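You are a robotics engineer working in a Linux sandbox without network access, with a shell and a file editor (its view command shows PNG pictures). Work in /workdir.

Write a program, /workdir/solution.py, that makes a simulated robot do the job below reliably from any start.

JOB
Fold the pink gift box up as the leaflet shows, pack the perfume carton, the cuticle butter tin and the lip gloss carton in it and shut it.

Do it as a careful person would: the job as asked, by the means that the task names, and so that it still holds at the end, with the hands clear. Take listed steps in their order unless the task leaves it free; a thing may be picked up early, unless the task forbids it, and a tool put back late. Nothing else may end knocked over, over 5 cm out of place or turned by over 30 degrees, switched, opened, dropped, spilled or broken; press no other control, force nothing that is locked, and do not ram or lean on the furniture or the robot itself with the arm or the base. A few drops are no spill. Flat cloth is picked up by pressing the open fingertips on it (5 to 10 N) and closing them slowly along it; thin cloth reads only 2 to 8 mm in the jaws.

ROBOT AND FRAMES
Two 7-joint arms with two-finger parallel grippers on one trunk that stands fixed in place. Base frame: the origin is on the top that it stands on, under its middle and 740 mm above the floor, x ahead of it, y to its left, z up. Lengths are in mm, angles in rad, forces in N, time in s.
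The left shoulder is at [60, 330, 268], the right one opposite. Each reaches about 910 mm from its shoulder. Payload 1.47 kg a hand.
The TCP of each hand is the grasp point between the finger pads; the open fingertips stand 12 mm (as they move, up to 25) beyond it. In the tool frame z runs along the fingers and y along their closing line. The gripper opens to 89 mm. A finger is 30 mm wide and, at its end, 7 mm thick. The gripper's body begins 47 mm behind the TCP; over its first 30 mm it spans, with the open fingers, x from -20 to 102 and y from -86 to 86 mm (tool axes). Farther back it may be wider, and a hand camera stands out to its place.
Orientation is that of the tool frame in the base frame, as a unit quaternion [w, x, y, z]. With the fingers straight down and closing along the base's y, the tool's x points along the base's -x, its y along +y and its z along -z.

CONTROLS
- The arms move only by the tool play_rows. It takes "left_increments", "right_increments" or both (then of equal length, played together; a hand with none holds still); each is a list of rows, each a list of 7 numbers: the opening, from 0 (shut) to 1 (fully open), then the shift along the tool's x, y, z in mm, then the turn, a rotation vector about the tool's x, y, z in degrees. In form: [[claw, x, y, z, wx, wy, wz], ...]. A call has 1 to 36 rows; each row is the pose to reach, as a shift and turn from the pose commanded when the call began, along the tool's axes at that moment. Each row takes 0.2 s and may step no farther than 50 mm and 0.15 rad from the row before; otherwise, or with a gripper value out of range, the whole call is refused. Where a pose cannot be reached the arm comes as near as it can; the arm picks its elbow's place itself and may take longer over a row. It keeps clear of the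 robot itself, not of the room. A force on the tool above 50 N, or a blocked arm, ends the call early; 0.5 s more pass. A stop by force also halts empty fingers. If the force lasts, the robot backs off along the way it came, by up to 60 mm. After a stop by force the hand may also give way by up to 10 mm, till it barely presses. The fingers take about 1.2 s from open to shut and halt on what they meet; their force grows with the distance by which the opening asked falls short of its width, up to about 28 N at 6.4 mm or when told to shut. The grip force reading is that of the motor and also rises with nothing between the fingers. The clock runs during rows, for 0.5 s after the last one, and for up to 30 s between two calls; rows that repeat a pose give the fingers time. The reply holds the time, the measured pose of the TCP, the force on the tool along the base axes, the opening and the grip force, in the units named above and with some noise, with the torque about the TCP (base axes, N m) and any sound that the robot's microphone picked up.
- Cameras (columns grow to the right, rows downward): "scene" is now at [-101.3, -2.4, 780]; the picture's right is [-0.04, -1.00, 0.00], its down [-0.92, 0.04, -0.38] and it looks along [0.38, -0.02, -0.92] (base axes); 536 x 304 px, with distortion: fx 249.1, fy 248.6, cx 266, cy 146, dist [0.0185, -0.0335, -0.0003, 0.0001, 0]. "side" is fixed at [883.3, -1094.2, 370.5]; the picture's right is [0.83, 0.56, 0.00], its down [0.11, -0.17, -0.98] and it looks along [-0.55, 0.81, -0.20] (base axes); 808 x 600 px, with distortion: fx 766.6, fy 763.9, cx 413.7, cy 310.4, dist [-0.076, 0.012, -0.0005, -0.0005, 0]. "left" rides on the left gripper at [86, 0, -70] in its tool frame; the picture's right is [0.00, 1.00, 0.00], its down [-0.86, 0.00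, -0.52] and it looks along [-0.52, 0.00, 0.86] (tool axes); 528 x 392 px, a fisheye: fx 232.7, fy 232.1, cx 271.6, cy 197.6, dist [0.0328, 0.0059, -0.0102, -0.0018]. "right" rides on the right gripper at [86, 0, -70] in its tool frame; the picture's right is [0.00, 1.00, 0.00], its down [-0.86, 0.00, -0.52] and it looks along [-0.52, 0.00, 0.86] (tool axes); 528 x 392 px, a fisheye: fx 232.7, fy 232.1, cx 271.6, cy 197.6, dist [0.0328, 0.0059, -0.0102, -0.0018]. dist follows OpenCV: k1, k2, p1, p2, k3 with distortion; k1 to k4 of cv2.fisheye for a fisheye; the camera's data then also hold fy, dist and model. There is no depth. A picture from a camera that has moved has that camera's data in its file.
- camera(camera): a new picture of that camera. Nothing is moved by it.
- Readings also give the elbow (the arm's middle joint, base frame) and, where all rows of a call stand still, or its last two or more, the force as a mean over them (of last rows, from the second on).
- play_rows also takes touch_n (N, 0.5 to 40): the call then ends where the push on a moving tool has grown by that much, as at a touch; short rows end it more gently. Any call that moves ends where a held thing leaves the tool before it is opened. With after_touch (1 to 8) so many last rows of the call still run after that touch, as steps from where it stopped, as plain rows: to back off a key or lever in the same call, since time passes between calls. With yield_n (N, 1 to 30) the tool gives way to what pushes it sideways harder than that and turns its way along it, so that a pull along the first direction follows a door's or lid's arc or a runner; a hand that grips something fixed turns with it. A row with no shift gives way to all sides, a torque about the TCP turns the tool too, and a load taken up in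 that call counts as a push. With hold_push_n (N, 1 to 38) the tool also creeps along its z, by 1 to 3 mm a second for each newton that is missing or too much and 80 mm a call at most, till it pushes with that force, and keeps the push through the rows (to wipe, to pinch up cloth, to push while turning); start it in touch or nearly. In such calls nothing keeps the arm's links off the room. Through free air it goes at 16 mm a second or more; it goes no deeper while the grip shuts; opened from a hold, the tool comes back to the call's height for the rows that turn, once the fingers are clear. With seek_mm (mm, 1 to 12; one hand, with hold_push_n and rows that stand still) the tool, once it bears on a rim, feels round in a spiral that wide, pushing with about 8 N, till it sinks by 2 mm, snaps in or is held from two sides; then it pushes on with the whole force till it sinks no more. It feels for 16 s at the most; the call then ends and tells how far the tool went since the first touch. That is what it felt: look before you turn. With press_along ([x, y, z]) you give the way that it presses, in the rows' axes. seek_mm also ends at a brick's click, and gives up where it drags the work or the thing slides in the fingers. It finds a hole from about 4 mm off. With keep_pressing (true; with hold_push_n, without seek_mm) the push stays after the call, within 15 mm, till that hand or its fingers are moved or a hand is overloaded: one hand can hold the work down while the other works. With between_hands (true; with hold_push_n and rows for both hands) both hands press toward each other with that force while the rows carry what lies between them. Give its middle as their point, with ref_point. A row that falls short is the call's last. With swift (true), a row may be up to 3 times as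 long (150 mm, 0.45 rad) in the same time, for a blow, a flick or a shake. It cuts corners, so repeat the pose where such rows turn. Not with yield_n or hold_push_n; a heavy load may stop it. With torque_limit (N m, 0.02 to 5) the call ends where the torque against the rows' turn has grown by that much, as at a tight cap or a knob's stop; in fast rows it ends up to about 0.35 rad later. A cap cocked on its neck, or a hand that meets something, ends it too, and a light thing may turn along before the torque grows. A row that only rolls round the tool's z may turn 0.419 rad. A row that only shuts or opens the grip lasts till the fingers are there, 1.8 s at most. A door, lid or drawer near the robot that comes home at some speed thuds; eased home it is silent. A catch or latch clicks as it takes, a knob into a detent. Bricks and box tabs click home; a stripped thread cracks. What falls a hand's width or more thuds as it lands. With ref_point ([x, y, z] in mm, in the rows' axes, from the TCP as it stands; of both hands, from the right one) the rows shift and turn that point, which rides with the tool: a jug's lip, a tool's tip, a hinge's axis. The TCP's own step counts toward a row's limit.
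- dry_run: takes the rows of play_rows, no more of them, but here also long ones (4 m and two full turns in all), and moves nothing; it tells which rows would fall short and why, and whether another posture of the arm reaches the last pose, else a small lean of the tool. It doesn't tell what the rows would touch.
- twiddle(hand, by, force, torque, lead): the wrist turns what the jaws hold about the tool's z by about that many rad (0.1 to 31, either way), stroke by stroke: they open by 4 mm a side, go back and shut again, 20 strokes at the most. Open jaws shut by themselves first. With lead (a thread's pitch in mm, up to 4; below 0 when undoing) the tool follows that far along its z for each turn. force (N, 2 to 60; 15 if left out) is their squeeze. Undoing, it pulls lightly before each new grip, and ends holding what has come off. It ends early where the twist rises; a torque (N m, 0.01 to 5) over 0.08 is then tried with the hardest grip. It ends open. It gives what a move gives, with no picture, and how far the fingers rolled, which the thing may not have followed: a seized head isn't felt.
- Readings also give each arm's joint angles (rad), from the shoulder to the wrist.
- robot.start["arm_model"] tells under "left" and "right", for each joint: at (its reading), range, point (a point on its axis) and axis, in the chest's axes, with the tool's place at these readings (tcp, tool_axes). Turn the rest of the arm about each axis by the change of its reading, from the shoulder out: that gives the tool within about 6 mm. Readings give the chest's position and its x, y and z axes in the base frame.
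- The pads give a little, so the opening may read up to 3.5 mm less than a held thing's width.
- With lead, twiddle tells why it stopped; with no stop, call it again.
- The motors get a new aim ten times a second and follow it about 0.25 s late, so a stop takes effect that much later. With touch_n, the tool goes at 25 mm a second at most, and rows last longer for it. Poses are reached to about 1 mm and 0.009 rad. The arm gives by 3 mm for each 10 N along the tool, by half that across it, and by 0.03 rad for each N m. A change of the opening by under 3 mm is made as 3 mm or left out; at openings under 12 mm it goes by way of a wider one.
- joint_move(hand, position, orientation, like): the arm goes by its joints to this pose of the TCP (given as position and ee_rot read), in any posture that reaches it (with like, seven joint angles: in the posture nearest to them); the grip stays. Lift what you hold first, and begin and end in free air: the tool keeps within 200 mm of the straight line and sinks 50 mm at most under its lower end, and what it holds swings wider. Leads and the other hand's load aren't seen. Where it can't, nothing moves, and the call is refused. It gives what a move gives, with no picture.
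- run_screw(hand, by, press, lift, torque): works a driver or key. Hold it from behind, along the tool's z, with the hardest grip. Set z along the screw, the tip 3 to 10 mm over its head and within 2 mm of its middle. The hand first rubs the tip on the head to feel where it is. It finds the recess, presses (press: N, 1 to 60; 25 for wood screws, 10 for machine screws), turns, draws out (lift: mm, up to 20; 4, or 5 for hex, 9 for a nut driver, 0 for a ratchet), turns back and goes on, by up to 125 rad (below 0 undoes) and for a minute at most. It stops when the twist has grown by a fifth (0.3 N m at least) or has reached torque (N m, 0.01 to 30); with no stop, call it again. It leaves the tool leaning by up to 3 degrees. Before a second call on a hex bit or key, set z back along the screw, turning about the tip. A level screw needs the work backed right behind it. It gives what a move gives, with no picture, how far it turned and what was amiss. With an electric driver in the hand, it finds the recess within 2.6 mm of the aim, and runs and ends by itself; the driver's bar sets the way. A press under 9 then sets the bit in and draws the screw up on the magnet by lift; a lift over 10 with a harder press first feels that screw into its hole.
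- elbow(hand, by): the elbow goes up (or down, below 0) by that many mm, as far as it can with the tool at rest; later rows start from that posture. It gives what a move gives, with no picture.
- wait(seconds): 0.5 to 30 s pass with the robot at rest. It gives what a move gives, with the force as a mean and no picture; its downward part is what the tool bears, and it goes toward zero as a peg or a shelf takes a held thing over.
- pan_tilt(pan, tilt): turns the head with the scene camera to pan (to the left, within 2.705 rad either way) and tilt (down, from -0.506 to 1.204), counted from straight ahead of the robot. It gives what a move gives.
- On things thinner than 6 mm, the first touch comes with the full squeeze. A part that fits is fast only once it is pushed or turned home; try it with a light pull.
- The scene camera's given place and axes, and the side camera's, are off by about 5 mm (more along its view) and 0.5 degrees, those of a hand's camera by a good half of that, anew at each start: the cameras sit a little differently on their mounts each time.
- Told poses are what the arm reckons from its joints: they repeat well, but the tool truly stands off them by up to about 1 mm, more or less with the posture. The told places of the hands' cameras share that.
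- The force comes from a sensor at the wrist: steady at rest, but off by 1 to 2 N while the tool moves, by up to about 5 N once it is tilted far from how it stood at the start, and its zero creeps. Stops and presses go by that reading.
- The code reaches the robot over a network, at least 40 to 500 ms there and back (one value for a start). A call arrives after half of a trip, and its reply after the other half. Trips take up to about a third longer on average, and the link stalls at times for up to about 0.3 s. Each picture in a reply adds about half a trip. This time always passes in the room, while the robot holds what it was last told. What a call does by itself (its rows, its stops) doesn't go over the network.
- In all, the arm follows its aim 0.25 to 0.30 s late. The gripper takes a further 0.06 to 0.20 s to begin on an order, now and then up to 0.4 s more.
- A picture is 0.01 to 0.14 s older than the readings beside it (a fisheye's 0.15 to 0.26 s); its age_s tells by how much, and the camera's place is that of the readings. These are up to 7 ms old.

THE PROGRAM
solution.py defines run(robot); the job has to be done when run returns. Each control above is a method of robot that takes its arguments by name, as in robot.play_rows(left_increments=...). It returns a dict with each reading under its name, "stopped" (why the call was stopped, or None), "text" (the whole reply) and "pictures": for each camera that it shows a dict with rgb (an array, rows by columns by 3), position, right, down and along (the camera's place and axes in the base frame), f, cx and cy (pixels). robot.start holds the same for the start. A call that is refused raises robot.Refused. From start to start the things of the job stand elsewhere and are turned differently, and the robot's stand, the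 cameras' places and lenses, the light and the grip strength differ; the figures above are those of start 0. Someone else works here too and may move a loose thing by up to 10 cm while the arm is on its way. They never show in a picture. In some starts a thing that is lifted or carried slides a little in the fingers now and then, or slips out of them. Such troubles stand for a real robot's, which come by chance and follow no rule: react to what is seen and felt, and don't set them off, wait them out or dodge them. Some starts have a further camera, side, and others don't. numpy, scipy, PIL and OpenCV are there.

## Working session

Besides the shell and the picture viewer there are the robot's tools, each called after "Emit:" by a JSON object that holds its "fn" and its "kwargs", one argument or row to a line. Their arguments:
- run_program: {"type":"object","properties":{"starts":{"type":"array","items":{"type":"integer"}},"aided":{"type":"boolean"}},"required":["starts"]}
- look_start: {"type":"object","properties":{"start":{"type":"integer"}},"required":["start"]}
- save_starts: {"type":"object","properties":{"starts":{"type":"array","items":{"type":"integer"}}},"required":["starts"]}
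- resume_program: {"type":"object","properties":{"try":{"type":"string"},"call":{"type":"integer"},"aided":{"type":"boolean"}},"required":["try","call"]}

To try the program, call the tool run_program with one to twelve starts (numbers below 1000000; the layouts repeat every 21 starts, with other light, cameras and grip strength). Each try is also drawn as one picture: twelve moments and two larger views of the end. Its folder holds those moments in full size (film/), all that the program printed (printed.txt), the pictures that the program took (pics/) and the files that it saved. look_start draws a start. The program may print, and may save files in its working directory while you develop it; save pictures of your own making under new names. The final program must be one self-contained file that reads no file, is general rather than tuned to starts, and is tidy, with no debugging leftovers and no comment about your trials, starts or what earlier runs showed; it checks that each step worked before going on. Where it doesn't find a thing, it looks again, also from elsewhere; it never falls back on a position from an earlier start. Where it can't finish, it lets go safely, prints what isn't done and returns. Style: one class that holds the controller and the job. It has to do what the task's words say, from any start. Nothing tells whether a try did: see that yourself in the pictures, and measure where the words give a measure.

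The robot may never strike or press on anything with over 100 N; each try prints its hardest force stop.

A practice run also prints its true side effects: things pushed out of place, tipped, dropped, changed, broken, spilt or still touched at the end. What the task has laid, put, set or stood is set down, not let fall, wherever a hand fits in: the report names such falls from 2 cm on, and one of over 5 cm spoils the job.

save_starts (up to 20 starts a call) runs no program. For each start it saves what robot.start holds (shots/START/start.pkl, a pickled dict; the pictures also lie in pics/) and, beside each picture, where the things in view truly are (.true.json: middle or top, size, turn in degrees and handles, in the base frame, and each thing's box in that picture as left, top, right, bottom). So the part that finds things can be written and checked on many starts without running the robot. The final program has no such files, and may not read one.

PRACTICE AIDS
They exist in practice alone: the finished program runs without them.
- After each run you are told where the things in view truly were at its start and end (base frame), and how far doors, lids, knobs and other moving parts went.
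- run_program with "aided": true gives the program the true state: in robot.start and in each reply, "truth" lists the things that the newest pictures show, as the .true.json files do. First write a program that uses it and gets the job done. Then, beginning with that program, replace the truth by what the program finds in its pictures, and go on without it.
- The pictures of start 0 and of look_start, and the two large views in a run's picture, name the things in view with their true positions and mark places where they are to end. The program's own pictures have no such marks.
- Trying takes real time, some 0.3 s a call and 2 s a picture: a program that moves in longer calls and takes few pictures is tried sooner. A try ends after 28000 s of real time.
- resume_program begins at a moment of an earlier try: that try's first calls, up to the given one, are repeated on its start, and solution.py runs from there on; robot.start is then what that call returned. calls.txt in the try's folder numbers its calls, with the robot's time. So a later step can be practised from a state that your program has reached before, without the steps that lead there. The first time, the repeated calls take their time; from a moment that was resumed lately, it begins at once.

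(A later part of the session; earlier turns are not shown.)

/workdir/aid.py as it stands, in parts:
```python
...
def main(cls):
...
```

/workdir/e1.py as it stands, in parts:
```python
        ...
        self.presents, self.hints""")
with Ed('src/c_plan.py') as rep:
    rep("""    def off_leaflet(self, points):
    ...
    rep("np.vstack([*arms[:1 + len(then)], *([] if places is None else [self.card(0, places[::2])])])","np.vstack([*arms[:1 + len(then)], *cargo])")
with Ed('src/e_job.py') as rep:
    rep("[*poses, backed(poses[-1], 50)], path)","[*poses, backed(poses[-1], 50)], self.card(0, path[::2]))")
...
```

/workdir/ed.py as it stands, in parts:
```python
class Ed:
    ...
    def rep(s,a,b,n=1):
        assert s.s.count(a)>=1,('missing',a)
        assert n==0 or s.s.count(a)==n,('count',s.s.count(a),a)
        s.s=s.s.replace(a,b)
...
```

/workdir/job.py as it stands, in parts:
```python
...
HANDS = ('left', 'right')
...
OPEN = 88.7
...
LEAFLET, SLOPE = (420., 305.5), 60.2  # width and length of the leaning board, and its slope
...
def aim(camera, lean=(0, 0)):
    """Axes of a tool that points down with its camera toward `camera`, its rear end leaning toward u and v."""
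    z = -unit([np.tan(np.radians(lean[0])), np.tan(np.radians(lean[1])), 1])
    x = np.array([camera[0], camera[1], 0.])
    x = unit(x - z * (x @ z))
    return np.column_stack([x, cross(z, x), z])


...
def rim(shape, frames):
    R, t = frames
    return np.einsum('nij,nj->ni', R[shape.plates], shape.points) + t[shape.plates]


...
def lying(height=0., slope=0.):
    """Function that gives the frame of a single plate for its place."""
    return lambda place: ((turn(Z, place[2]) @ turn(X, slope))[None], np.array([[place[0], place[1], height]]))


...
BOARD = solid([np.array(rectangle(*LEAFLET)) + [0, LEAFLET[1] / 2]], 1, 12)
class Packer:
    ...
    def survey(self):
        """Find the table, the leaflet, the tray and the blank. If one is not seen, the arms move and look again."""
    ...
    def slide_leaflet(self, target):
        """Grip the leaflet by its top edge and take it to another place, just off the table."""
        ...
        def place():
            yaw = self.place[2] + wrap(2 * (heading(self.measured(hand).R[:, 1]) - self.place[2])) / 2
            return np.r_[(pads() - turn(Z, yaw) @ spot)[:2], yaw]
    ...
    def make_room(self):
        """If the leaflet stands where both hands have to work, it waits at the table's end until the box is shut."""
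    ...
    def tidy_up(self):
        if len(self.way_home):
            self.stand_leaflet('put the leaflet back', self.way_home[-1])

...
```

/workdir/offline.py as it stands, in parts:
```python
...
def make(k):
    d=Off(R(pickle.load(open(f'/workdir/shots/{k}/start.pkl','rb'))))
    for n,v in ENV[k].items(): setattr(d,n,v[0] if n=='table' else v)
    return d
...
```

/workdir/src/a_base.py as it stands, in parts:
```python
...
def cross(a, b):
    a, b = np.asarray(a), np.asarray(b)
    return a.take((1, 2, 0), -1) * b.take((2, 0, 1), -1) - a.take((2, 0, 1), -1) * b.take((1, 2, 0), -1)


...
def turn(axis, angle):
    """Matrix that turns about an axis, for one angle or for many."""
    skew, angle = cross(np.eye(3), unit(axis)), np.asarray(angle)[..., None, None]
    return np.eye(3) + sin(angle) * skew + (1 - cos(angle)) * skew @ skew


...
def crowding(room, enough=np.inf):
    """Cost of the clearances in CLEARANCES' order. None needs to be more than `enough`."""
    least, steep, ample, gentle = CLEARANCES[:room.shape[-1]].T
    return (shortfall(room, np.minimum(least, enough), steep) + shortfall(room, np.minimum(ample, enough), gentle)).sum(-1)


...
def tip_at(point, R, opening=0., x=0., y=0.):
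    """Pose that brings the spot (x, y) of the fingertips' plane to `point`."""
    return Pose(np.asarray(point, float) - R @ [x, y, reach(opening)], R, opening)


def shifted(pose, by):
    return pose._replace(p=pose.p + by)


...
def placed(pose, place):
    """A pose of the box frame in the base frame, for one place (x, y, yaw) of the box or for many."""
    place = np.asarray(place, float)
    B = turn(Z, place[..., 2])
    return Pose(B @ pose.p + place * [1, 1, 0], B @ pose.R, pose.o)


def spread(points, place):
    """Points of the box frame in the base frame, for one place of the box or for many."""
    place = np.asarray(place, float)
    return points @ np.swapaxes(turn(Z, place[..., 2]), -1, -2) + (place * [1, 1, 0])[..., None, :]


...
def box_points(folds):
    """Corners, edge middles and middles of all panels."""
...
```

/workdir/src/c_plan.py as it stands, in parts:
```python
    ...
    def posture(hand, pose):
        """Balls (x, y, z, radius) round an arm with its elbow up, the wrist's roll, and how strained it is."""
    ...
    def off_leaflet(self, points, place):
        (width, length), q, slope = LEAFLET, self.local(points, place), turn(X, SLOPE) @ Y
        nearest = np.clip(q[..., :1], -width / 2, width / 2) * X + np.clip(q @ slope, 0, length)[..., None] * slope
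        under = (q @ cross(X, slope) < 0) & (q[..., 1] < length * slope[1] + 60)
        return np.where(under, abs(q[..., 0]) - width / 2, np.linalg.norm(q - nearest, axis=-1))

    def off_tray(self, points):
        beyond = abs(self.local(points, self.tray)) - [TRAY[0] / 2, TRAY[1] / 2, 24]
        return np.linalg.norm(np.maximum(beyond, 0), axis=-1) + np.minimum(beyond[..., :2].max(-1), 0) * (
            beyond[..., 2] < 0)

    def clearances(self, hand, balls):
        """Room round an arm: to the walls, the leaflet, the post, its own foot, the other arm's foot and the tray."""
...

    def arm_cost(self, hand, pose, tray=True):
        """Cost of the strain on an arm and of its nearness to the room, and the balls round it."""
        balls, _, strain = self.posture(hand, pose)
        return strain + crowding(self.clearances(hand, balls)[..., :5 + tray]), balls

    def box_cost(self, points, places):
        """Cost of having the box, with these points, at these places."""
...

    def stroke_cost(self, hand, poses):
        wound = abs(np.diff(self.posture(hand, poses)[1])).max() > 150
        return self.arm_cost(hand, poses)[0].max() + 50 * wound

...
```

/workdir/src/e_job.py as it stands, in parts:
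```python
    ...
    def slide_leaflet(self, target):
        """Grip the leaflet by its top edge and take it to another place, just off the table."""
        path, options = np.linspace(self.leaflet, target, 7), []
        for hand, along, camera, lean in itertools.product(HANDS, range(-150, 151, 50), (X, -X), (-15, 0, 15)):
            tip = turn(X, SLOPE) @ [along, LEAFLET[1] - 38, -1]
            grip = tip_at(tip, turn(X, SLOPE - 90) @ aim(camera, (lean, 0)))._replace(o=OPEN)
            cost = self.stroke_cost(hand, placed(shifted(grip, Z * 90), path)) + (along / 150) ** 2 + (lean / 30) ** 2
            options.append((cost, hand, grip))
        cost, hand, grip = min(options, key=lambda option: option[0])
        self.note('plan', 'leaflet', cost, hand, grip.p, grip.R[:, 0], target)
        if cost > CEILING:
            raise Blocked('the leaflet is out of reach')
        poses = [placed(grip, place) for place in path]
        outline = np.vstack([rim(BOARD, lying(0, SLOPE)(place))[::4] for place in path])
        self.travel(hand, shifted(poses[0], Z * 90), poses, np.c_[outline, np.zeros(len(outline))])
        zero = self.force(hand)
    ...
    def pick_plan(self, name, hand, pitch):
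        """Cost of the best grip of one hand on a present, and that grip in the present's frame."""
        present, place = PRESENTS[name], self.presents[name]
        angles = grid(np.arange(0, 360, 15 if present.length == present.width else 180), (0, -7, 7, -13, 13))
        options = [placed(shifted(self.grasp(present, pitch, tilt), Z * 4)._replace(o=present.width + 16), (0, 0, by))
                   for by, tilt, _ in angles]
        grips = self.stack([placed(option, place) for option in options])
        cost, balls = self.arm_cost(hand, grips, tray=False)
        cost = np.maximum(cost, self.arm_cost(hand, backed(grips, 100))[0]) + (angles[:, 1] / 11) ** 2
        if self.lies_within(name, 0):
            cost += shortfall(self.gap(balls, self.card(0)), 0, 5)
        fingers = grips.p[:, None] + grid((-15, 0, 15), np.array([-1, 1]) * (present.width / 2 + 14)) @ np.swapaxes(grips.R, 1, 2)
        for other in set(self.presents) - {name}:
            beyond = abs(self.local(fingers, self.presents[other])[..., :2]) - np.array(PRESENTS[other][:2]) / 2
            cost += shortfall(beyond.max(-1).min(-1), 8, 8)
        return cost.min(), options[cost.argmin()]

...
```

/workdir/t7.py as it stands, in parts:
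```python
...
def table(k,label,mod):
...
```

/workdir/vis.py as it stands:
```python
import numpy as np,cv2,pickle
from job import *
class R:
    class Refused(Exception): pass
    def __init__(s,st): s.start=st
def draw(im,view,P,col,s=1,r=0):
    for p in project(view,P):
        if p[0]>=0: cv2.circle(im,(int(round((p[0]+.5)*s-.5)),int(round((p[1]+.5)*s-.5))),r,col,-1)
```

```bash
cd /workdir && sed -n 128,325p src/d_see.py; cat aid.py offline.py
```

```text
            angles = np.r_[state[k], expected[k], np.arange(-32, 113, 8)]
            state = max((np.where(np.arange(len(state)) == k, angle, state) for angle in angles), key=merit)
        return state

    def box_state(self):
        return np.r_[self.place, [self.folds[name] for name in CREASES]]

    def expect(self, changes):
        """Note the angle to which each of some creases is being brought, and by how much it may miss that."""
        for name, (angle, doubt) in changes.items():
            self.folds[name] = self.folds[name] if angle is None else angle
            self.doubts[name] = max(doubt, self.doubts.get(name, 0))

    def play_in(self, crease):
        """By how much a crease may move while it is left alone."""
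        firm = self.locked and crease in ('front', 'back') or crease[1] in self.locked and crease[0] != 'wing'
        return .2 if firm or abs(self.folds[crease]) < 3 else 1.5

    def look(self, within=.7, calibrate=False):
        """Find the box's place and the creases that are in doubt, from as many viewpoints as that takes.

        While the blank is flat, its pictures also tell how the cameras sit on their mounts.
        """
        expected = state = self.box_state()
        doubt = np.r_[30, 30, 15, [self.doubts.get(name, self.play_in(name)) for name in CREASES]]
        wanted = np.r_[within, within, within / 2, np.where(doubt[3:] > 4, 1.5, np.inf),
                       np.tile([.7, .7, .7, .15, .15, .15], 2) if calibrate else [np.inf] * 12, [np.inf] * 6]
        covariance, views = block_diag(np.diag(doubt ** 2), self.mount_doubt), []

        def attempt(pictures, anew):
            place = self.search_box(pictures, state, 150, state[2] + np.arange(-48, 49, 6))[0] if anew else state[:3]
            mean = np.r_[place, expected[3:]]
            start = self.scan_creases(pictures, np.r_[place, state[3:]], mean, doubt)
            return pictures, self.fit(pictures, BLANK, box_frames, 'pink', start, doubt, mean)
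        for _ in range(8):
            views.append(self.best_view(BLANK, box_frames, state, covariance, wanted, views))
            fits = [attempt(views, False)]
            if fits[0][1].latest < .6:  # The box may have been moved, even since the picture before.
                fits += [attempt(views[first:], True) for first in {0, len(views) - 1}]
            kept, fit = max(fits, key=lambda option: option[1].latest + .15 * (len(option[0]) == len(views)))
            self.note('view', views[-1]['name'], fit)
            if fit.share > .45:
                gain = np.log(np.maximum(np.diag(covariance) / wanted ** 2, 1)
                              / np.maximum(np.diag(fit.covariance) / wanted ** 2, 1)).sum()
                views, state, covariance = kept, fit.state, fit.covariance
                self.place = state[:3]
                settled = (np.diag(covariance) < wanted ** 2).all() and len(views) > (doubt[3:].max() >= 8)
                if fit.latest > .5 and (settled or gain < .5 and len(views) > 2):
                    break
        if fit.share <= .45:
            raise Failed('the box cannot be made out')
        self.note('looked', views, expected, doubt, fit)
        self.folds.update(zip(CREASES, state[3:]))
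        self.doubts = {}
        if abs(state[3:]).max() < 1:
            self.mounts, self.mount_doubt = fit.mounts, covariance[len(state):, len(state):]

    def find_table(self, views):
        """The table's top is an oblong with wood just inside its edges and none just outside. The blank lies in front."""
        shape = solid([rectangle(*TABLE)], 1, 25)
        marks = [(shape.points * [1, 1, 0] - way * 28 * shape.outs, lambda maps, way=way: way * (2 * maps['table'] - 1), 1)
                 for way in (1, -1)]
        found, score = search(views, marks, self.place, 560, np.arange(0, 180, 1.5), 16)
        self.table = self.fit(views, shape, lying(-1), 'table', found, (20, 20, 2)).state
        self.table[2] += 180 * (self.local(self.place * [1, 1, 0], self.table)[1] > 0)
        return score

    def find_leaflet(self, views):
        """The leaflet is a leaning board with pink drawings on white that faces the table's front."""
        width, length = LEAFLET

        def drawings(maps):
            ink = ramp(maps['pink'], .3, .7)
            return np.minimum(blur(ink, 5), blur((1 - ink) * (1 - maps['wood']) * maps['lit'], 5)) * 4 - maps['wood']
        board = grid(np.linspace(-.47, .47, 12) * width, np.linspace(.04, .8, 8) * length) @ turn(X, SLOPE).T
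        around = np.vstack([grid(np.linspace(-.5, .5, 12) * width, [-12]),
                            grid([-width / 2 - 15, width / 2 + 15], np.linspace(0, 200, 6)) @ turn(X, SLOPE).T])
        marks = [(board, drawings, 1), (around, lambda maps: maps['wood'], .4)]
        found, score = search(views, marks, self.table, TABLE[0] / 2, self.table[2] + np.arange(-30, 31, 3), 10)
        self.leaflet = self.fit(views, BOARD, lying(0, SLOPE), 'grey', found, (12, 12, 3)).state
        return score

    def locate_leaflet(self):
        covariance, views = block_diag(np.diag([400., 400, 25]), self.mount_doubt), []
        self.call('pan_tilt', pan=float(np.radians(heading(self.leaflet))), tilt=1.)
        for _ in range(3):
            views.append(self.view('scene'))
            for _ in range(2):
                views.append(self.best_view(BOARD, lying(0, SLOPE), self.leaflet, covariance, np.r_[.3, .3, .1, [np.inf] * 18], views))
            score = self.find_leaflet(views)
            self.note('leaflet', score, views)
            if score > .25:
                return self.leaflet
        raise Failed('the leaflet cannot be made out')

    def find_tray(self, views):
        """The tray is a grey oblong on the wood, with teal and purple on it."""
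        def colourful(maps):
            return blur(ramp(np.maximum(maps['cuticle butter tin'], maps['lip gloss carton']), .4, .8), 2)
        length, width = TRAY
        face = grid(np.linspace(-.45, .45, 8) * length, np.linspace(-.43, .43, 4) * width, 8)
        around = solid([rectangle(length + 28, width + 28)], 0, 25).points
        marks = [(face, lambda maps: -maps['wood'] - ramp(maps['pink'], .4, .7) * ramp(maps['lip gloss carton'], .4, .2), 2),
                 (around, lambda maps: maps['wood'], 1), (grid(np.linspace(-.42, .42, 15) * length, [0], 20), colourful, 1)]
        found, score = search(views, marks, self.table, TABLE[0] / 2 + 60, np.arange(0, 180, 6), 8)
        shape = solid([rectangle(length, width, 16)], 10, 10)
        self.tray = self.fit(views, shape, lying(), 'grey', found, (10, 10, 5)).state
        return score

    def find_room(self, views):
        """Find the table, the leaflet and the tray. Returns how well each was seen."""
        return self.find_table(views), self.find_leaflet(views), self.find_tray(views)

    def search_box(self, views, centre, distance, yaws):
        def pink(maps):
            return ramp(maps['pink'], .25, .55) - maps['wood']
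        frames = box_frames(np.r_[0, 0, 0, [self.folds[name] for name in CREASES]])
        within = rim(BLANK._replace(points=BLANK.points - 8 * BLANK.outs), frames)[::2]
        around = rim(BLANK._replace(points=BLANK.points + 10 * BLANK.outs), frames)
        around = around[(around[:, 2] < 9) & ~covers(BLANK, frames, Z * 1e4, around - Z * 1e4)][::2]
        marks = [(within, pink, 1), (around, lambda maps: -pink(maps), len(around) / len(within))]
        return search(views, marks[:1 + (len(around) > 0)], centre, distance, yaws, 8)

    def sight(self, name, view, centre, distance, share=.5):
        """Look within a distance of `centre` for a present's colour, framed by the edges of its top.

        Its place is noted if it is there and if that share of its outline is in sight.
        """
        present = PRESENTS[name]
        shape, frames = present_shape(present)
        top, oblong = rim(shape, frames(np.zeros(3))), present.length > present.width
        face, ring = np.vstack([top - 4 * shape.outs, top * [.5, .3, 1]]), top + 7 * shape.outs
        rows, columns = np.indices(view['rgb'].shape[:2])
        tint = view['maps'][name] * framed(view, columns, rows)
        marks = [(face[::2], lambda maps: tint, 1), (ring[::2], lambda maps: -tint, .8),
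                 (top[::2], lambda maps: cv2.dilate(maps['edge'], np.ones((5, 5))), 1)]
        place, _ = search([view], marks, centre, distance, np.arange(0, 180, 6 if oblong else 180), 3)

        def shown(points):
            """Those of the present's points that are in sight, and not just past the edge of something in front of them."""
            world = spread(points, place)
            return points[self.unhidden(view, world) & self.unhidden(view, world + 12 * unit((view['position'] - world) * [1, 1, 0]))]
        for span in (20, 20, 5):
            outline = self.local(spread(top, place), self.place)
            if (abs(outline.mean(0)) < INSIDE).all():  # It cannot reach through the walls of the box.
                place = place - turn(Z, self.place[2]) @ (np.maximum(outline.max(0) - INSIDE, 0) + np.minimum(outline.min(0) + INSIDE, 0))
            rays = spread(ring, place) - view['position']  # The present's own flanks may show its colour too.
            beside = ring[~np.any([covers(shape, lying(z)(place), view['position'], rays) for z in range(1, 18, 4)], 0)]
            marks = [(shown(top), lambda maps: maps['edge'], 1), (shown(face), lambda maps: tint, .5),
                     (beside[in_sight(view, spread(beside, place))], lambda maps: -tint, .7)]
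            if len(marks[0][0]) < share * len(top) or not all(len(points) for points, *_ in marks):
                self.note('sight', name, place, 0, *np.zeros((3, 1)), view)
                return False
            place, merit = search([view], marks, place, span, place[2] + np.arange(-9, 10, 1.5) * oblong, 1)
        edges, within, without = (sample(score(view['maps']), project(view, spread(points, place)[None])) for points, score, _ in marks)
        self.note('sight', name, place, merit, edges[0], within[0], -without[0], view)
        there = np.mean(edges > .45) > .85 and within.mean() > .25 - 3 * without.mean()
        if there:
            self.presents[name] = place
        return there

    def locate(self, name):
        """Look for a present where it should be, then on the tray, in the box and between the two, then all round."""
        shape, frames = present_shape(PRESENTS[name])
        covariance = block_diag(np.diag([400., 400, 100]), self.mount_doubt)
        wanted, taken = np.r_[.6, .6, [np.inf] * 19], []
        last, between = self.hints.get(name, self.tray), (self.tray + self.place) / 2
        around = [between + shift for shift in grid((-220, 220), (-220, 220))]
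        for place in (last, last, self.tray, self.place, between, *around):
            taken.append(self.best_view(shape, frames, place, covariance, wanted, taken))
            for other in PRESENTS:
                self.sight(other, taken[-1], place, 220, .6 if other == name else .9)
            if name in self.presents:
                return
        raise Failed(f'the {name} cannot be found')

    def survey(self):
        """Find the table, the leaflet, the tray and the blank. If one is not seen, the arms move and look again."""
        views = [self.view(camera, self.reading['pictures'][camera]) for camera in CAMERAS]
        for attempt in range(4):
            for pan in np.radians([-140, -70, 0, 70, 140]):
                self.call('pan_tilt', pan=pan, tilt=1.2)
                views.append(self.view('scene'))
            self.place, score = self.search_box(views, (100, 0), 560, np.arange(0, 360, 6))
            scores = [score, *self.find_room(views)]
            self.note('survey', scores, views)
            if np.all(np.greater(scores, (.55, .4, .25, .45))):
                break
            for hand in HANDS:
                self.stand_aside(hand, *[self.arm(OTHER[hand])] * 2, shun=self.goal[hand].p)
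                views.append(self.view(hand))
        else:
            raise Failed('the blank, the leaflet or the tray of presents cannot be found')
        self.place = self.fit(views, BLANK, box_frames, 'pink', self.box_state(), [20, 20, 8] + [.1] * len(CREASES)).state[:3]
        self.call('pan_tilt', pan=float(np.radians(heading(self.place - [-160, 0, 0]))), tilt=1.1)
        self.look(calibrate=True)
        self.find_room([self.mounted(view, self.mounts) for view in views])

import sys,pickle,time,traceback; sys.path.insert(0,'/workdir')
from job import *
import job
np.set_printoptions(precision=1,suppress=True,linewidth=220)
NAMES={'front wall':'front','back wall':'back','lid':'lid','tuck flap':'tuck'}
for sn,s in (('right',1),('left',-1)):
    for a,b in (('front ear','front ear'),('back ear','back ear'),('outer wall','outer'),('wall top','top'),('inner wall','inner'),('lid wing','wing')): NAMES[sn+' '+a]=(b,s)
def short(k): return k if isinstance(k,str) else ''.join(w[0] for w in k[0].split())+'+-'[k[1]<0]
ENV={9:(((21,71,46.7),(1220,800)),(-74,60,41)),2:(((333,-170,-90),(1220,800)),(395.7,-145.3,-94))}
class Aided(Packer):
    """practice wrapper: logs the truth"""
    quiet=False
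    def __init__(s,robot):
        s.t0=time.time(); s.full=open('full.txt','w'); pics=robot.start.setdefault('pictures',{})
        for h in HANDS:
            if h not in pics: pics[h]=pickle.load(open('/workdir/shots/0/start.pkl','rb'))['pictures'][h]
        super().__init__(robot); s.true={}; s.tf={}; s.fresh={}; s.log=[]; s.n=0; s.take(robot.start); s.sounds=[]; s.shown={}
    def take(s,rep):
        tr=rep.get('truth') or []
        if isinstance(tr,dict): tr=tr.get('things',[])
        s.fresh={}
        for t in tr:
            n=t['name'].replace('pink gift box ',''); s.true[n]=t
            if n in NAMES: s.tf[NAMES[n]]=s.fresh[NAMES[n]]=t['now']
    def call(s,control,**a):
        s.n+=1; rep=super().call(control,**a); s.take(rep)
        s.log.append({k:v for k,v in rep.items() if k not in('pictures','truth','arm_model')})
        for l in rep['text'].split('\n'):
            if not l.startswith(('t:','left_','right_','chest','head','left joints allow','right joints allow','stops so far')) and 'as much as was asked' not in l and l.strip() and control!='camera' and l!='stopped: None': 'hardest' in l or s.say('  !',l[:150],loud='held thing' not in l and 'hardest' not in l and 'stopped in' not in l)
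        return rep
    def tplace(s):
        b=s.true['pink gift box']; return np.array([*b['centre'][:2],b['yaw']],float)
    def tstate(s): return np.r_[s.tplace(),[s.tf.get(n,0) for n in CREASES]]
    def err(s,x,names=None):
        e=x-s.tstate(); b=s.local(np.r_[x[:2],0],s.tplace())
        return f'err u{b[0]:+.1f} v{b[1]:+.1f} y{wrap(e[2]):+.1f} '+' '.join(f'{short(n)}={t:.0f}{d:+.0f}' for k,(n,t,d) in enumerate(zip(CREASES,s.tstate()[3:],e[3:])) if abs(d)>2.5 or (names is not None and names[k]))
    def note(s,*a):
        if a[0]=='plan' and a[1]=='route' and a[3]<1.5: return
        if a[0]=='plan':
            if a[1] not in ('slide',): s.say(*[round(x,1) if isinstance(x,float) else x for x in a[1:]],loud=a[1]=='route' and a[3]>4)
        elif a[0]=='survey': pickle.dump([{k:v for k,v in w.items() if k!='maps'} for w in a[2]],open('surveyviews.pkl','wb')); s.say('survey',np.array(a[1],float).round(2).tolist(),s.table,s.leaflet,s.tray,s.place)
        elif a[0]=='leaflet':
            t=s.true.get('gift box leaflet'); tp=t and np.r_[spread(np.array([[0,-96.5,0]]),np.r_[t['centre'][:2],t['yaw']])[0,:2],t['yaw']%360]
            s.say(' leaflet','%.2f'%a[1],len(a[2]),s.leaflet,tp,t and t['tilt'])
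        elif a[0]=='step': s.say('STEP',a[1],loud=False); s.save(f'./at{s.n:04d}.pkl')
        elif a[0]=='view': s.say(' view',a[1],'%.2f %.2f'%(a[2].share,a[2].latest),a[2].count,s.err(a[2].state),loud=False)
        elif a[0]=='sight':
            _,n,pl,sc,ed,wi,wo,view=a; t=s.true.get(n); e=t and np.r_[pl[:2]-t['centre'][:2],wrap(2*(pl[2]-t['yaw']))/2*(n[0]!='c')]; ok=np.mean(ed>.45)>.85 and wi.mean()>.25+3*wo.mean()
            s.say(' sight',n[:4],view['name'],'%.2f %.2f'%(sc,np.mean(ed>.45)),int(ok),e,t and s.local(np.array(t['centre']),s.tplace()),t and (round(wrap(t['yaw']-s.tplace()[2])),t['tilt']),loud=bool(t and ok and abs(e).max()>5))
        elif a[0]=='confirm': s.say(' confirm',a[1],'%.2f'%a[2].share,a[2].count,s.err(a[2].state),loud=a[2].share<.5)
        elif a[0]=='looked':
            _,views,exp,doubt,fit=a; e=fit.state-s.tstate(); s.say('look',len(views),'%.2f'%fit.share,s.tplace(),s.err(fit.state,doubt[3:]>4),loud=abs(e[:2]).max()>3 or abs(e[3:]).max()>8)
            pickle.dump(dict(views=[{k:v for k,v in w.items() if k!='maps'} for w in views],expected=exp,doubt=doubt,truth=s.tstate(),mounts=s.mounts,mount_doubt=s.mount_doubt,n=s.n,table=s.table),open(f'look{s.n:04d}.pkl','wb'))
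        else: s.say(*a,*(['F%.1f B%.1f'%(s.tf.get('front',0),s.tf.get('back',0))] if a[0] in('between','square','rolled','raised') and len(a)<4 else []),'|',' '.join(f'{short(k)}={v:.0f}' for k,v in s.fresh.items() if abs(v-s.shown.get(k,0))>.8),'|',*[f'{h[0]}{np.round(s.local(s.force(h)+[*s.place[:2],0],s.place))}' for h in HANDS],s.tplace(),loud=False); s.shown.update({k:v for k,v in s.fresh.items() if abs(v-s.shown.get(k,0))>.8})
    def say(s,*a,loud=True):
        print(f'#{s.n} [{time.time()-s.t0:.0f}/{time.process_time():.0f}]'+'*'*bool(loud),*a,file=s.full,flush=True)
        if not s.quiet or loud and s.quiet!=2: print(f'#{s.n}',*a)
    KEEP=('way_home','reserved','place','folds','table','leaflet','tray','goal','true','tf','n','mounts','mount_doubt','lenses','doubts','presents','hints','packing_sides','packed','busy','locked','creased','clicks','caution','picked')
    def save(s,name): pickle.dump({k:getattr(s,k) for k in s.KEEP if hasattr(s,k)},open(name if '/' in name else f'/workdir/v/{name}.pkl','wb'))
    def restore(s,name):
        for k,v in pickle.load(open(name if '/' in name else f'/workdir/v/{name}.pkl','rb')).items(): setattr(s,k,v[0] if k=='table' and isinstance(v,tuple) else v)
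    def items(s): print('   items',*[f"{n[:4]} {s.local(np.array(s.true[n]['centre']),s.tplace())} yaw {wrap(s.true[n]['yaw']-s.tplace()[2]):.0f} tilt {s.true[n]['tilt']}" for n in PRESENTS if n in s.true])
def main(cls):
    def deco(f):
        def run(robot):
            d=cls(robot)
            try: f(d)
            except (Blocked,Failed) as e: print('BLOCKED',d.n,e,[np.round(d.reading[h+'_joint angles'],2).tolist() for h in HANDS]); print(''.join(traceback.format_exc().split('\n')[3:12:2])[:600])
            pickle.dump(d.log,open('log.pkl','wb'))
        return run
    return deco
def regoal(d):
    d.goal={h:d.measured(h)._replace(o=d.measured(h).o) for h in HANDS}

def whole(d):
    """the whole job; the program's own prints go to the log"""
    import builtins
    d.quiet=2; job.print=lambda *a: d.say('PRINT',*a)
    try: d.work()
    except Exception: d.say('CRASH',traceback.format_exc()[-700:].replace('\n',' | ')); builtins.print('CRASH')
    d.save(f'./at{d.n:04d}.pkl')
import pickle,numpy as np
from job import *
from vis import R
ENV=pickle.load(open('/workdir/v/env.pkl','rb'))
class Stop(Exception): pass
class Off(Packer):
    def note(s,*a): pass
    def prepare(s,ways,shapes=(),**o): s.args=(ways,shapes,o); raise Stop
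def make(k):
    d=Off(R(pickle.load(open(f'/workdir/shots/{k}/start.pkl','rb'))))
    for n,v in ENV[k].items(): setattr(d,n,v[0] if n=='table' else v)
    return d
def ways(d,f,*a):
    try: f(*a)
    except Stop: return d.args

def from_run(run,n,state=None):
    """Packer at call n of a run, with the state saved at or before it"""
    import glob
    k=int(run.split('start')[1].split('_')[0].strip('/'))%21
    d=Off(R(pickle.load(open(f'/workdir/shots/{min(k,19)}/start.pkl','rb'))))
    f=state or [x for x in sorted(glob.glob(run+'/at*.pkl')) if int(x[-8:-4])<=n][-1]
    for a,v in pickle.load(open(f,'rb')).items(): setattr(d,a,v[0] if a=='table' and isinstance(v,tuple) else v)
    L=[x for x in pickle.load(open(run+'/log.pkl','rb'))[:n] if 'left_position' in x]
    d.reading=L[-1]; d.goal={h:d.measured(h) for h in HANDS}
    return d
```

```bash
cd /workdir && export OMP_NUM_THREADS=1 && python - <<'E'
from ed import Ed
with Ed('src/c_plan.py') as rep:
    rep("under = (q @ cross(X, slope) < 0) & (q[..., 1] < length * slope[1] + 60)","under = (q @ cross(X, slope) < 0) & (q[..., 1:] < length * slope[1:] + [60, 0]).all(-1)")
E
python build.py && cat > t9.py <<'E'
from offline import *
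np.set_printoptions(precision=1,suppress=True,linewidth=200)
for k in (2,3,4,11,12,14,16,19,7,18):
    d=make(k); home=d.leaflet.copy()
    def note(*a):
        if a[1]=='leaflet': print(k,'cost %.1f'%a[2],*a[3:]); raise Stop
    d.note=note
    T=[]
    d.stand_leaflet=lambda what,place: T.append(place)
    d.make_room(); print(k,'home',home,'tray',d.tray,'box',d.place)
    try: d.slide_leaflet(T[0])
    except Stop: pass
    print('   box cost before %.1f'%d.box_cost(box_points(d.folds),d.place[None])[0], 'way', [round(float(d.off_leaflet(spread(box_points(d.folds),d.place),p).min())) for p in np.linspace(home,T[0],5)], 'tray', [round(float(d.off_tray(rim(BOARD,lying(0,SLOPE)(p))).min())) for p in np.linspace(home,T[0],5)])
    d.leaflet=T[0]
    try: d.slide_leaflet(home)
    except Stop: pass
E
python t9.py
```

```text
2 home [ 393.1 -141.6  266.3] tray [ 177. -548.    7.] box [ 100. -158.  -94.]
2 cost 3.1 right [ 93.6 145.6 252.2] [1.  0.1 0.2] [ 389.2 -501.5  270.3]
   box cost before 1.0 way [13, 16, 18, 20, 36] tray [150, 100, 89, 84, 85]
2 cost 3.0 right [ 93.6 145.6 252.2] [1.  0.1 0.2] [ 393.1 -141.6  266.3]
3 home [ 384.8 -169.7  271.4] tray [ 214. -550.  206.] box [  98. -140.  -87.]
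3 cost 2.9 right [ 93.6 145.6 252.2] [1.  0.1 0.2] [ 392.1 -500.8  269.9]
   box cost before 2.5 way [6, 6, 7, 9, 84] tray [116, 79, 43, 41, 42]
3 cost 2.9 right [ 43.6 145.6 252.2] [1.  0.1 0.2] [ 384.8 -169.7  271.4]
4 home [ 393.  -155.4  278.2] tray [ 212. -549.  203.] box [ 102. -144.  -83.]
4 cost 4.0 right [-43.6 145.6 252.2] [ 1.  -0.1 -0.2] [ 391.7 -500.3  270.4]
   box cost before 2.2 way [7, 0, -74, 13, 82] tray [151, 107, 66, 50, 44]
4 cost 4.1 right [-93.6 145.6 252.2] [ 1.  -0.1 -0.2] [ 393.  -155.4  278.2]
11 home [ 393.  -153.7  269.7] tray [ 165. -502.  185.] box [ 103. -153.  -92.]
11 cost 3.3 right [ 93.6 145.6 252.2] [1.  0.1 0.2] [ 392.5 -507.   270.3]
   box cost before 1.6 way [10, 10, 12, 14, 54] tray [132, 111, 104, 102, 102]
11 cost 3.3 right [-93.6 145.6 252.2] [ 1.  -0.1 -0.2] [ 393.  -153.7  269.7]
12 home [ 369.3 -238.9  252.9] tray [ 108. -560.  118.] box [ 119. -155.  -71.]
12 cost 1.0 right [ -6.4 145.6 252.2] [1.  0.1 0.2] [ 391.6 -502.3  269.9]
   box cost before 118.9 way [-106, 4, 21, 51, 81] tray [169, 155, 142, 148, 169]
12 cost 1.3 right [ -6.4 145.6 252.2] [1.  0.1 0.2] [ 369.3 -238.9  252.9]
14 home [ 395.5 -161.3  273.4] tray [ 225. -518.  -42.] box [ 113. -123.  -86.]
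14 cost 3.8 right [ 93.6 145.6 252.2] [1.  0.1 0.2] [ 397.1 -504.2  269.9]
   box cost before 3.8 way [2, -148, -63, 23, 90] tray [169, 103, 46, 40, 39]
14 cost 3.7 right [-93.6 145.6 252.2] [ 1.  -0.1 -0.2] [ 395.5 -161.3  273.4]
16 home [ 378.7 -250.7  263.2] tray [ 209. -542.   76.] box [  87. -159. -102.]
16 cost 1.6 right [ 43.6 145.6 252.2] [1.  0.1 0.2] [ 391.3 -504.6  270.1]
   box cost before 0.5 way [16, 22, 35, 38, 49] tray [54, 69, 80, 87, 90]
16 cost 1.7 right [ -6.4 145.6 252.2] [1.  0.1 0.2] [ 378.7 -250.7  263.2]
19 home [ 402.2 -162.9  270.9] tray [ 105. -560.  -59.] box [ 112. -170.  -91.]
19 cost 4.3 right [ 93.6 145.6 252.2] [1.  0.1 0.2] [ 395.8 -500.6  270.1]
   box cost before 1.6 way [10, 7, 8, 8, 35] tray [291, 246, 201, 176, 173]
19 cost 4.1 right [-93.6 145.6 252.2] [ 1.  -0.1 -0.2] [ 402.2 -162.9  270.9]
7 home [ 343.4 -296.8  267. ] tray [  56. -556.  -84.] box [  42. -169.  -84.]
7 cost 0.7 right [-50. 146. 253.] [1. 0. 0.] [ 342.5 -550.2  269.9]
   box cost before 0.1 way [20, 22, 22, 58, 104] tray [216, 211, 207, 206, 209]
7 cost 0.7 right [-50. 146. 253.] [1. 0. 0.] [ 343.4 -296.8  267. ]
18 home [ 337.6 -169.4  278.7] tray [  82. -527.   19.] box [  55. -163.  -84.]
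18 cost 0.8 right [ 43.6 145.6 252.2] [1.  0.1 0.2] [ 344.9 -558.2  270. ]
   box cost before 95.2 way [-92, -159, -62, 35, 104] tray [201, 164, 138, 129, 128]
18 cost 0.8 right [-50. 146. 253.] [1. 0. 0.] [ 337.6 -169.4  278.7]
```

Emit:
{"fn": "look_start", "kwargs": {
  "start": 18
}}

```text
t: 0.0
left_position: [501.7, -50.3, 256.6]
left_ee_rot: [0.001, 0.0, 1.0, 0.0]
left_wrist_force: [0.0, 0.0, 0.0]
left_moment: [0.0, 0.0, 0.0]
left_opening: 88.9
left_gripper_force: 0.1
left_joint angles: [0.581, 0.379, 0.162, 1.47, -0.063, 1.297, -2.391]
left_elbow: [186.0, 237.0, 521.0]
right_position: [68.3, -730.2, 322.1]
right_ee_rot: [0.0, 0.0, 1.0, 0.0]
right_wrist_force: [0.0, 0.0, 0.0]
right_moment: [0.0, 0.0, 0.0]
right_opening: 88.9
right_gripper_force: 0.1
right_joint angles: [-1.499, -0.267, -0.044, 2.047, -0.012, 1.361, 1.602]
right_elbow: [56.0, -302.9, 564.1]
chest position: [0.1, -0.1, 268.0]
chest axes: [[1.0, 0.0, 0.0], [0.0, 1.0, 0.0], [0.0, 0.0, 1.0]]
head pan, tilt: [-1.333, 1.131]
pictures: runs/084_start18/pics/000_scene.png, runs/084_start18/pics/000_right.png, runs/084_start18/pics/000_left.png, runs/084_start18/pics/000_side.png
```

View /workdir/runs/084_start18/pics/000_side.png

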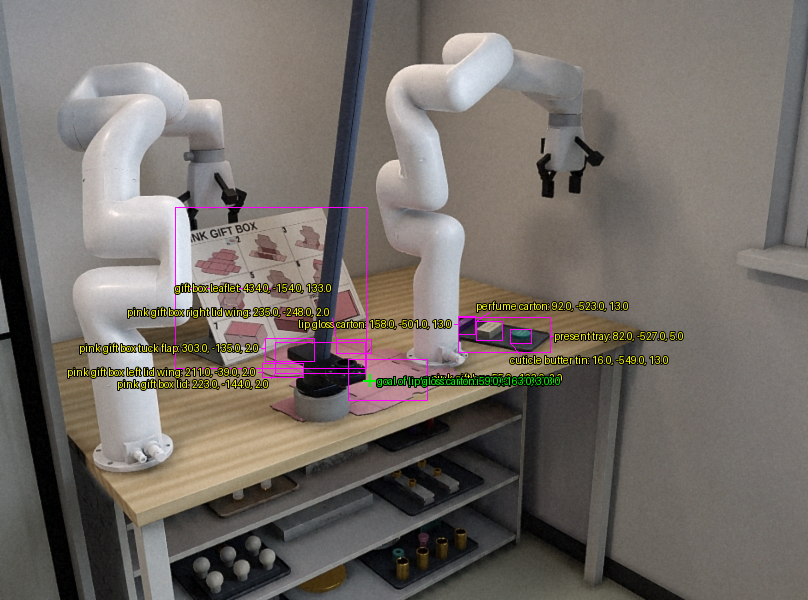

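View /workdir/runs/084_start18/pics/000_scene.png

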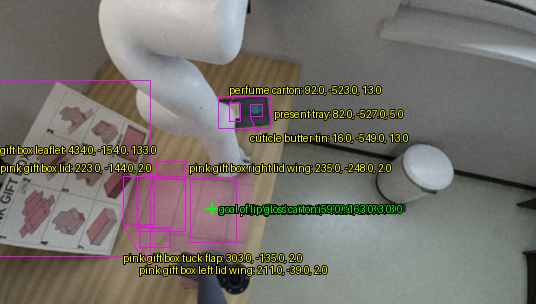

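```bash
cd /workdir && export OMP_NUM_THREADS=1 && cat why.py | head -40 && cat > t9b.py <<'E'
from offline import *
from why import *
np.set_printoptions(precision=1,suppress=True,linewidth=200)
for k in (4,19,18):
    d=make(k); home=d.leaflet.copy(); T=[]
    d.stand_leaflet=lambda what,place: T.append(place)
    d.make_room()
    back=turn(Z,d.table[2])@Y*20
    path=np.vstack([home,np.linspace(home+back,T[0]+back,5),T[0]])
    for along,cam,lean in ((0,X,0),(0,-X,0),(50,X,-15),(-50,X,15),(-50,-X,15),(0,X,-15),(0,X,15)):
        tip = turn(X, SLOPE) @ [along, LEAFLET[1] - 38, -1]
        grip = tip_at(tip, turn(X, SLOPE - 90) @ aim(cam, (lean, 0)))._replace(o=OPEN)
        P=placed(shifted(grip,Z*90),path); c,b=d.arm_cost('right',P)
        print(k,along,cam[0],lean,'cost',c,'strain',d.posture('right',P)[2].max().round(1),'room',d.clearances('right',b).min(0))
E
python t9b.py
```

```text
from offline import *
def arm_terms(d,hand,pose):
    balls,roll,strain=d.posture(hand,pose); c,r=balls[:-4,:3],balls[:-4,3]
    return dict(p=pose.p.round(),strain=round(float(strain),1),roll=int(roll),wall=int((d.off_walls(c)-r).min()),leaf=int((d.off_leaflet(c,d.leaflet)-r).min()),post=int(d.gap(balls[:-4],POST)),own=int(d.gap(balls[:16],balls[-7:])),col=int(d.gap(balls[:20],COLUMN[OTHER[hand]])),tray=int((d.off_tray(c)-r).min()),cost=round(float(d.arm_cost(hand,pose)[0]),1)),balls
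def fmt(t): return ' '.join(f'{k}={v}' for k,v in t.items())
def explain(d,ways,shapes,place):
    place=np.array(place,float); (c,),((way,hand),)=d.rate(ways,shapes,place[None]); pts=np.vstack([box_points({**d.folds,**s}) for s in ({},*shapes)]); w=spread(pts,place)
    print('cost %.1f'%c,hand,way.get('tag'),'box %.1f'%d.box_cost(pts,place[None])[0],'feet',d.off_edges(spread(grid((-75,75),(-40,40)),place)).min().round(),'wall',d.off_walls(w).min().round(),'leaf',d.off_leaflet(w,d.leaflet).min().round(),'tray',d.off_tray(w).min().round())
    hb=None
    if way.get('hold'): t,hb=arm_terms(d,OTHER[hand],placed(way['hold'],place)); print(' hold',fmt(t))
    W=way['work']
    for k in sorted(set(np.linspace(0,len(W)-1,6).round().astype(int))):
        P=placed(W[k],place); t,b=arm_terms(d,hand,P); print(' ',k,fmt(t),'gap',hb is not None and (int(min(d.gap(b[13:],hb),d.gap(b,hb[13:]))),int(d.gap(b[:13],hb[:13]))),'edge',int(d.off_edges(P.p)))
def show_route(d,hand,target,other=None):
    way,c=d.route(hand,target,other); print('cost',c)
    ob=other and d.posture(OTHER[hand],other)[0]
    for P in way: t,b=arm_terms(d,hand,P); print(fmt(t),other and int(d.gap(b,ob)))
def plot(d,places=(),s=.35):
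    im=np.full((int(1400*s),int(1500*s),3),255,np.uint8); px=lambda P:np.c_[(750-P[:,1])*s,(850-P[:,0])*s].round().astype(np.int32)
    poly=lambda o,pl,c:cv2.polylines(im,[px(spread(np.c_[o,np.zeros(len(o))],pl))],True,c,1)
    poly(rectangle(*TABLE),d.table,(0,120,200)); poly(np.array(rectangle(420,152))+[0,76],d.leaflet,(255,0,0)); poly(rectangle(*TRAY),d.tray,(0,0,0))
    for c in ((0,0),(60,330),(60,-330)): cv2.circle(im,tuple(map(int,px(np.array([c]))[0])),int(55*s),(90,90,90),1)
    for pl,c in zip([d.place,*places],[(200,0,255),(0,160,0),(255,120,0),(0,0,0)]):
        for n,(*_,o) in PANELS.items(): poly(o,pl,c)
    return im
4 0 1.0 0 cost [5.6 9.4 5.6 4.3 4.4 6.8 3.4] strain 8.4 room [ 13.5  35.8 187.  185.2 502.4 352.9]
4 0 -1.0 0 cost [5.6 9.4 5.6 4.3 4.4 6.8 3.4] strain 8.4 room [ 13.5  35.8 187.  185.2 499.6 352.9]
4 50 1.0 -15 cost [5.2 8.8 4.3 2.7 2.2 3.5 1.1] strain 8.0 room [ 19.4  38.4 187.2 182.4 473.7 347.6]
4 -50 1.0 15 cost [3.  5.9 3.6 3.1 4.1 7.  3.6] strain 6.4 room [ 15.5  36.3 187.  184.7 485.4 360.2]
4 -50 -1.0 15 cost [3.  5.9 3.6 3.1 4.1 7.  3.6] strain 6.4 room [ 15.5  36.3 187.  184.7 485.4 360.2]
4 0 1.0 -15 cost [ 7.6 11.6  5.4  3.   2.1  2.6  0.7] strain 11.0 room [ 19.4  35.5 187.  184.8 444.1 353. ]
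4 0 1.0 15 cost [ 2.7  8.7  5.   4.1  5.6 10.5  6.3] strain 9.8 room [  8.7  35.2 187.6 180.6 526.2 351.8]
19 0 1.0 0 cost [ 5.4 13.9  8.6  6.1  5.6  7.6  4. ] strain 8.1 room [  7.7  38.9 187.1 181.5 535.2 434.1]
19 0 -1.0 0 cost [ 5.4 13.9  8.6  6.1  5.6  7.6  4. ] strain 8.1 room [  7.7  38.9 187.1 181.5 535.2 434.1]
19 50 1.0 -15 cost [5.5 9.6 5.3 3.6 3.  4.  1.5] strain 8.3 room [ 12.6  38.4 187.  180.1 508.1 422.7]
19 -50 1.0 15 cost [2.6 5.9 3.8 3.6 4.8 7.8 4.2] strain 7.2 room [ 12.   38.4 187.5 174.3 510.5 448.8]
19 -50 -1.0 15 cost [2.6 5.9 3.8 3.6 4.8 7.8 4.2] strain 7.2 room [ 12.   38.4 187.5 174.3 510.5 448.8]
19 0 1.0 -15 cost [ 8.4 13.1  7.   4.1  3.   3.1  0.9] strain 12.0 room [ 13.2  38.4 187.1 189.  481.8 434.7]
19 0 1.0 15 cost [ 2.   5.3  3.8  4.4  6.5 11.4  7. ] strain 10.8 room [ 11.4  38.4 188.6 186.4 547.5 432.5]
18 0 1.0 0 cost [0.5 1.5 0.8 1.  0.9 3.1 1. ] strain 2.3 room [ 14.7  35.4 187.  216.5 468.2 388.4]
18 0 -1.0 0 cost [0.5 1.5 0.8 1.  0.9 3.1 1. ] strain 2.3 room [ 14.7  35.4 187.  216.5 462.9 388.4]
18 50 1.0 -15 cost [0.4 1.2 0.6 0.6 0.5 1.  0.1] strain 0.8 room [ 19.4  38.4 187.3 210.3 444.  391.5]
18 -50 1.0 15 cost [0.4 0.7 0.7 0.9 0.9 3.7 1.4] strain 3.1 room [ 19.4  36.7 187.  188.8 457.3 389.6]
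18 -50 -1.0 15 cost [0.4 0.7 0.7 0.9 0.9 3.7 1.4] strain 3.1 room [ 19.4  36.7 187.  188.8 454.5 389.6]
18 0 1.0 -15 cost [0.9 2.2 0.5 0.7 0.5 0.7 0.1] strain 1.9 room [ 19.4  35.1 187.  200.  412.9 387.9]
18 0 1.0 15 cost [0.5 0.8 0.9 1.1 1.8 6.9 3.7] strain 6.3 room [ 18.5  34.9 187.5 182.8 500.6 388. ]
```

```bash
cd /workdir && export OMP_NUM_THREADS=1 && python - <<'E'
from ed import Ed
with Ed('src/c_plan.py') as rep:
    rep('''    def arm_cost(self, hand, pose, tray=True):
        """Cost of the strain on an arm and of its nearness to the room, and the balls round it."""
        balls, _, strain = self.posture(hand, pose)
        return strain + crowding(self.clearances(hand, balls)[..., :5 + tray]), balls
''','''    def arm_cost(self, hand, pose, at=None):
        """Cost of the strain on an arm and of its nearness to all but the thing that it works `at`, and the balls round it."""
        balls, _, strain = self.posture(hand, pose)
        return strain + crowding(self.clearances(hand, balls) + 1e3 * np.array([0, at == 'leaflet', 0, 0, 0, at == 'tray'])), balls
''')
    rep('''    def stroke_cost(self, hand, poses):
        wound = abs(np.diff(self.posture(hand, poses)[1])).max() > 150
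        return self.arm_cost(hand, poses)[0].max() + 50 * wound''','''    def stroke_cost(self, hand, poses, at=None):
        wound = abs(np.diff(self.posture(hand, poses)[1])).max() > 150
        return self.arm_cost(hand, poses, at)[0].max() + 50 * wound''')
with Ed('src/e_job.py') as rep:
    rep("self.arm_cost(hand, grips, tray=False)","self.arm_cost(hand, grips, 'tray')")
    rep('''        """Grip the leaflet by its top edge and take it to another place, just off the table."""
        path, options = np.linspace(self.leaflet, target, 7), []
        for hand, along, camera, lean in itertools.product(HANDS, range(-150, 151, 50), (X, -X), (-15, 0, 15)):''','''        """Grip the leaflet by its top edge and take it to another place, just off the table and a little way back from the box."""
        path = np.vstack([self.leaflet, np.linspace(self.leaflet, target, 5) + turn(Z, self.table[2]) @ Y * 15, target])
        options = []
        for hand, along, camera, lean in itertools.product(HANDS, range(-150, 151, 25), (X, -X), range(-30, 31, 15)):''')
    rep('''            cost = self.stroke_cost(hand, placed(shifted(grip, Z * 90), path)) + (along / 150) ** 2 + (lean / 30) ** 2
            options.append((cost, hand, grip))''','''            cost = max(self.stroke_cost(hand, placed(grip, path), 'leaflet'),
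                       self.stroke_cost(hand, placed(shifted(grip, Z * 90), path[[0, -1]])))
            options.append((cost + (along / 120) ** 2 + (lean / 40) ** 2, hand, grip))''')
E
grep -n "arm_cost(.*tray" src/*.py *.py | grep -v "^job" | head; python build.py; sed -i "s/np.linspace(home,T\[0\],5)\], 'tray'/np.linspace(home,T[0],5)+turn(Z,d.table[2])@Y*15], 'tray'/" t9.py; python t9.py
```

```text
src/e_job.py:460:        cost, balls = self.arm_cost(hand, grips, 'tray')
2 home [ 393.1 -141.6  266.3] tray [ 177. -548.    7.] box [ 100. -158.  -94.]
2 cost 2.5 right [-112.7  144.4  250.1] [ 0.9 -0.2 -0.4] [ 389.2 -501.5  270.3]
   box cost before 1.0 way [28, 30, 33, 35, 45] tray [150, 100, 89, 84, 85]
2 cost 2.6 right [-112.7  144.4  250.1] [ 0.9 -0.2 -0.4] [ 393.1 -141.6  266.3]
3 home [ 384.8 -169.7  271.4] tray [ 214. -550.  206.] box [  98. -140.  -87.]
3 cost 2.3 right [112.7 144.4 250.1] [0.9 0.2 0.4] [ 392.1 -500.8  269.9]
   box cost before 2.5 way [21, 21, 22, 24, 88] tray [116, 79, 43, 41, 42]
3 cost 2.3 right [ 87.7 144.4 250.1] [0.9 0.2 0.4] [ 384.8 -169.7  271.4]
4 home [ 393.  -155.4  278.2] tray [ 212. -549.  203.] box [ 102. -144.  -83.]
4 cost 2.7 right [-112.7  144.4  250.1] [ 0.9 -0.2 -0.4] [ 391.7 -500.3  270.4]
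   box cost before 2.2 way [22, 14, 9, 17, 96] tray [151, 107, 66, 50, 44]
4 cost 2.7 right [-112.7  144.4  250.1] [ 0.9 -0.2 -0.4] [ 393.  -155.4  278.2]
11 home [ 393.  -153.7  269.7] tray [ 165. -502.  185.] box [ 103. -153.  -92.]
11 cost 2.9 right [-112.7  144.4  250.1] [ 0.9 -0.2 -0.4] [ 392.5 -507.   270.3]
   box cost before 1.6 way [25, 25, 27, 29, 60] tray [132, 111, 104, 102, 102]
11 cost 2.9 right [112.7 144.4 250.1] [0.9 0.2 0.4] [ 393.  -153.7  269.7]
12 home [ 369.3 -238.9  252.9] tray [ 108. -560.  118.] box [ 119. -155.  -71.]
12 cost 0.9 right [ -6.4 145.6 252.2] [1.  0.1 0.2] [ 391.6 -502.3  269.9]
   box cost before 118.9 way [6, 18, 28, 66, 90] tray [169, 155, 142, 148, 169]
12 cost 1.2 right [ -6.4 145.6 252.2] [1.  0.1 0.2] [ 369.3 -238.9  252.9]
14 home [ 395.5 -161.3  273.4] tray [ 225. -518.  -42.] box [ 113. -123.  -86.]
14 cost 3.1 right [112.7 144.4 250.1] [0.9 0.2 0.4] [ 397.1 -504.2  269.9]
   box cost before 3.8 way [16, 12, 11, 26, 103] tray [169, 103, 46, 40, 39]
14 cost 3.0 right [112.7 144.4 250.1] [0.9 0.2 0.4] [ 395.5 -161.3  273.4]
16 home [ 378.7 -250.7  263.2] tray [ 209. -542.   76.] box [  87. -159. -102.]
16 cost 1.1 right [ 18.6 145.6 252.2] [1.  0.1 0.2] [ 391.3 -504.6  270.1]
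   box cost before 0.5 way [31, 37, 48, 52, 64] tray [54, 69, 80, 87, 90]
16 cost 1.3 right [ 37.7 144.4 250.1] [0.9 0.2 0.4] [ 378.7 -250.7  263.2]
19 home [ 402.2 -162.9  270.9] tray [ 105. -560.  -59.] box [ 112. -170.  -91.]
19 cost 3.0 right [-137.7  144.4  250.1] [ 0.9 -0.2 -0.4] [ 395.8 -500.6  270.1]
   box cost before 1.6 way [25, 22, 23, 23, 40] tray [291, 246, 201, 176, 173]
19 cost 3.0 right [-137.7  144.4  250.1] [ 0.9 -0.2 -0.4] [ 402.2 -162.9  270.9]
7 home [ 343.4 -296.8  267. ] tray [  56. -556.  -84.] box [  42. -169.  -84.]
7 cost 0.7 right [-25. 146. 253.] [1. 0. 0.] [ 342.5 -550.2  269.9]
   box cost before 0.1 way [35, 37, 36, 65, 118] tray [216, 211, 207, 206, 209]
7 cost 0.7 right [ -6.4 145.6 252.2] [1.  0.1 0.2] [ 343.4 -296.8  267. ]
18 home [ 337.6 -169.4  278.7] tray [  82. -527.   19.] box [  55. -163.  -84.]
18 cost 0.7 right [-25. 146. 253.] [1. 0. 0.] [ 344.9 -558.2  270. ]
   box cost before 95.2 way [12, 8, 5, 37, 116] tray [201, 164, 138, 129, 128]
18 cost 0.6 right [ 18.6 145.6 252.2] [1.  0.1 0.2] [ 337.6 -169.4  278.7]
```

```bash
cd /workdir && cat > solution.py <<'E'
import sys; sys.path.insert(0,'/workdir')
from aid import *
@main(Aided)
def run(d):
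    d.survey(); d.make_room(); d.tidy_up()
E
```

```text
(no output)
```

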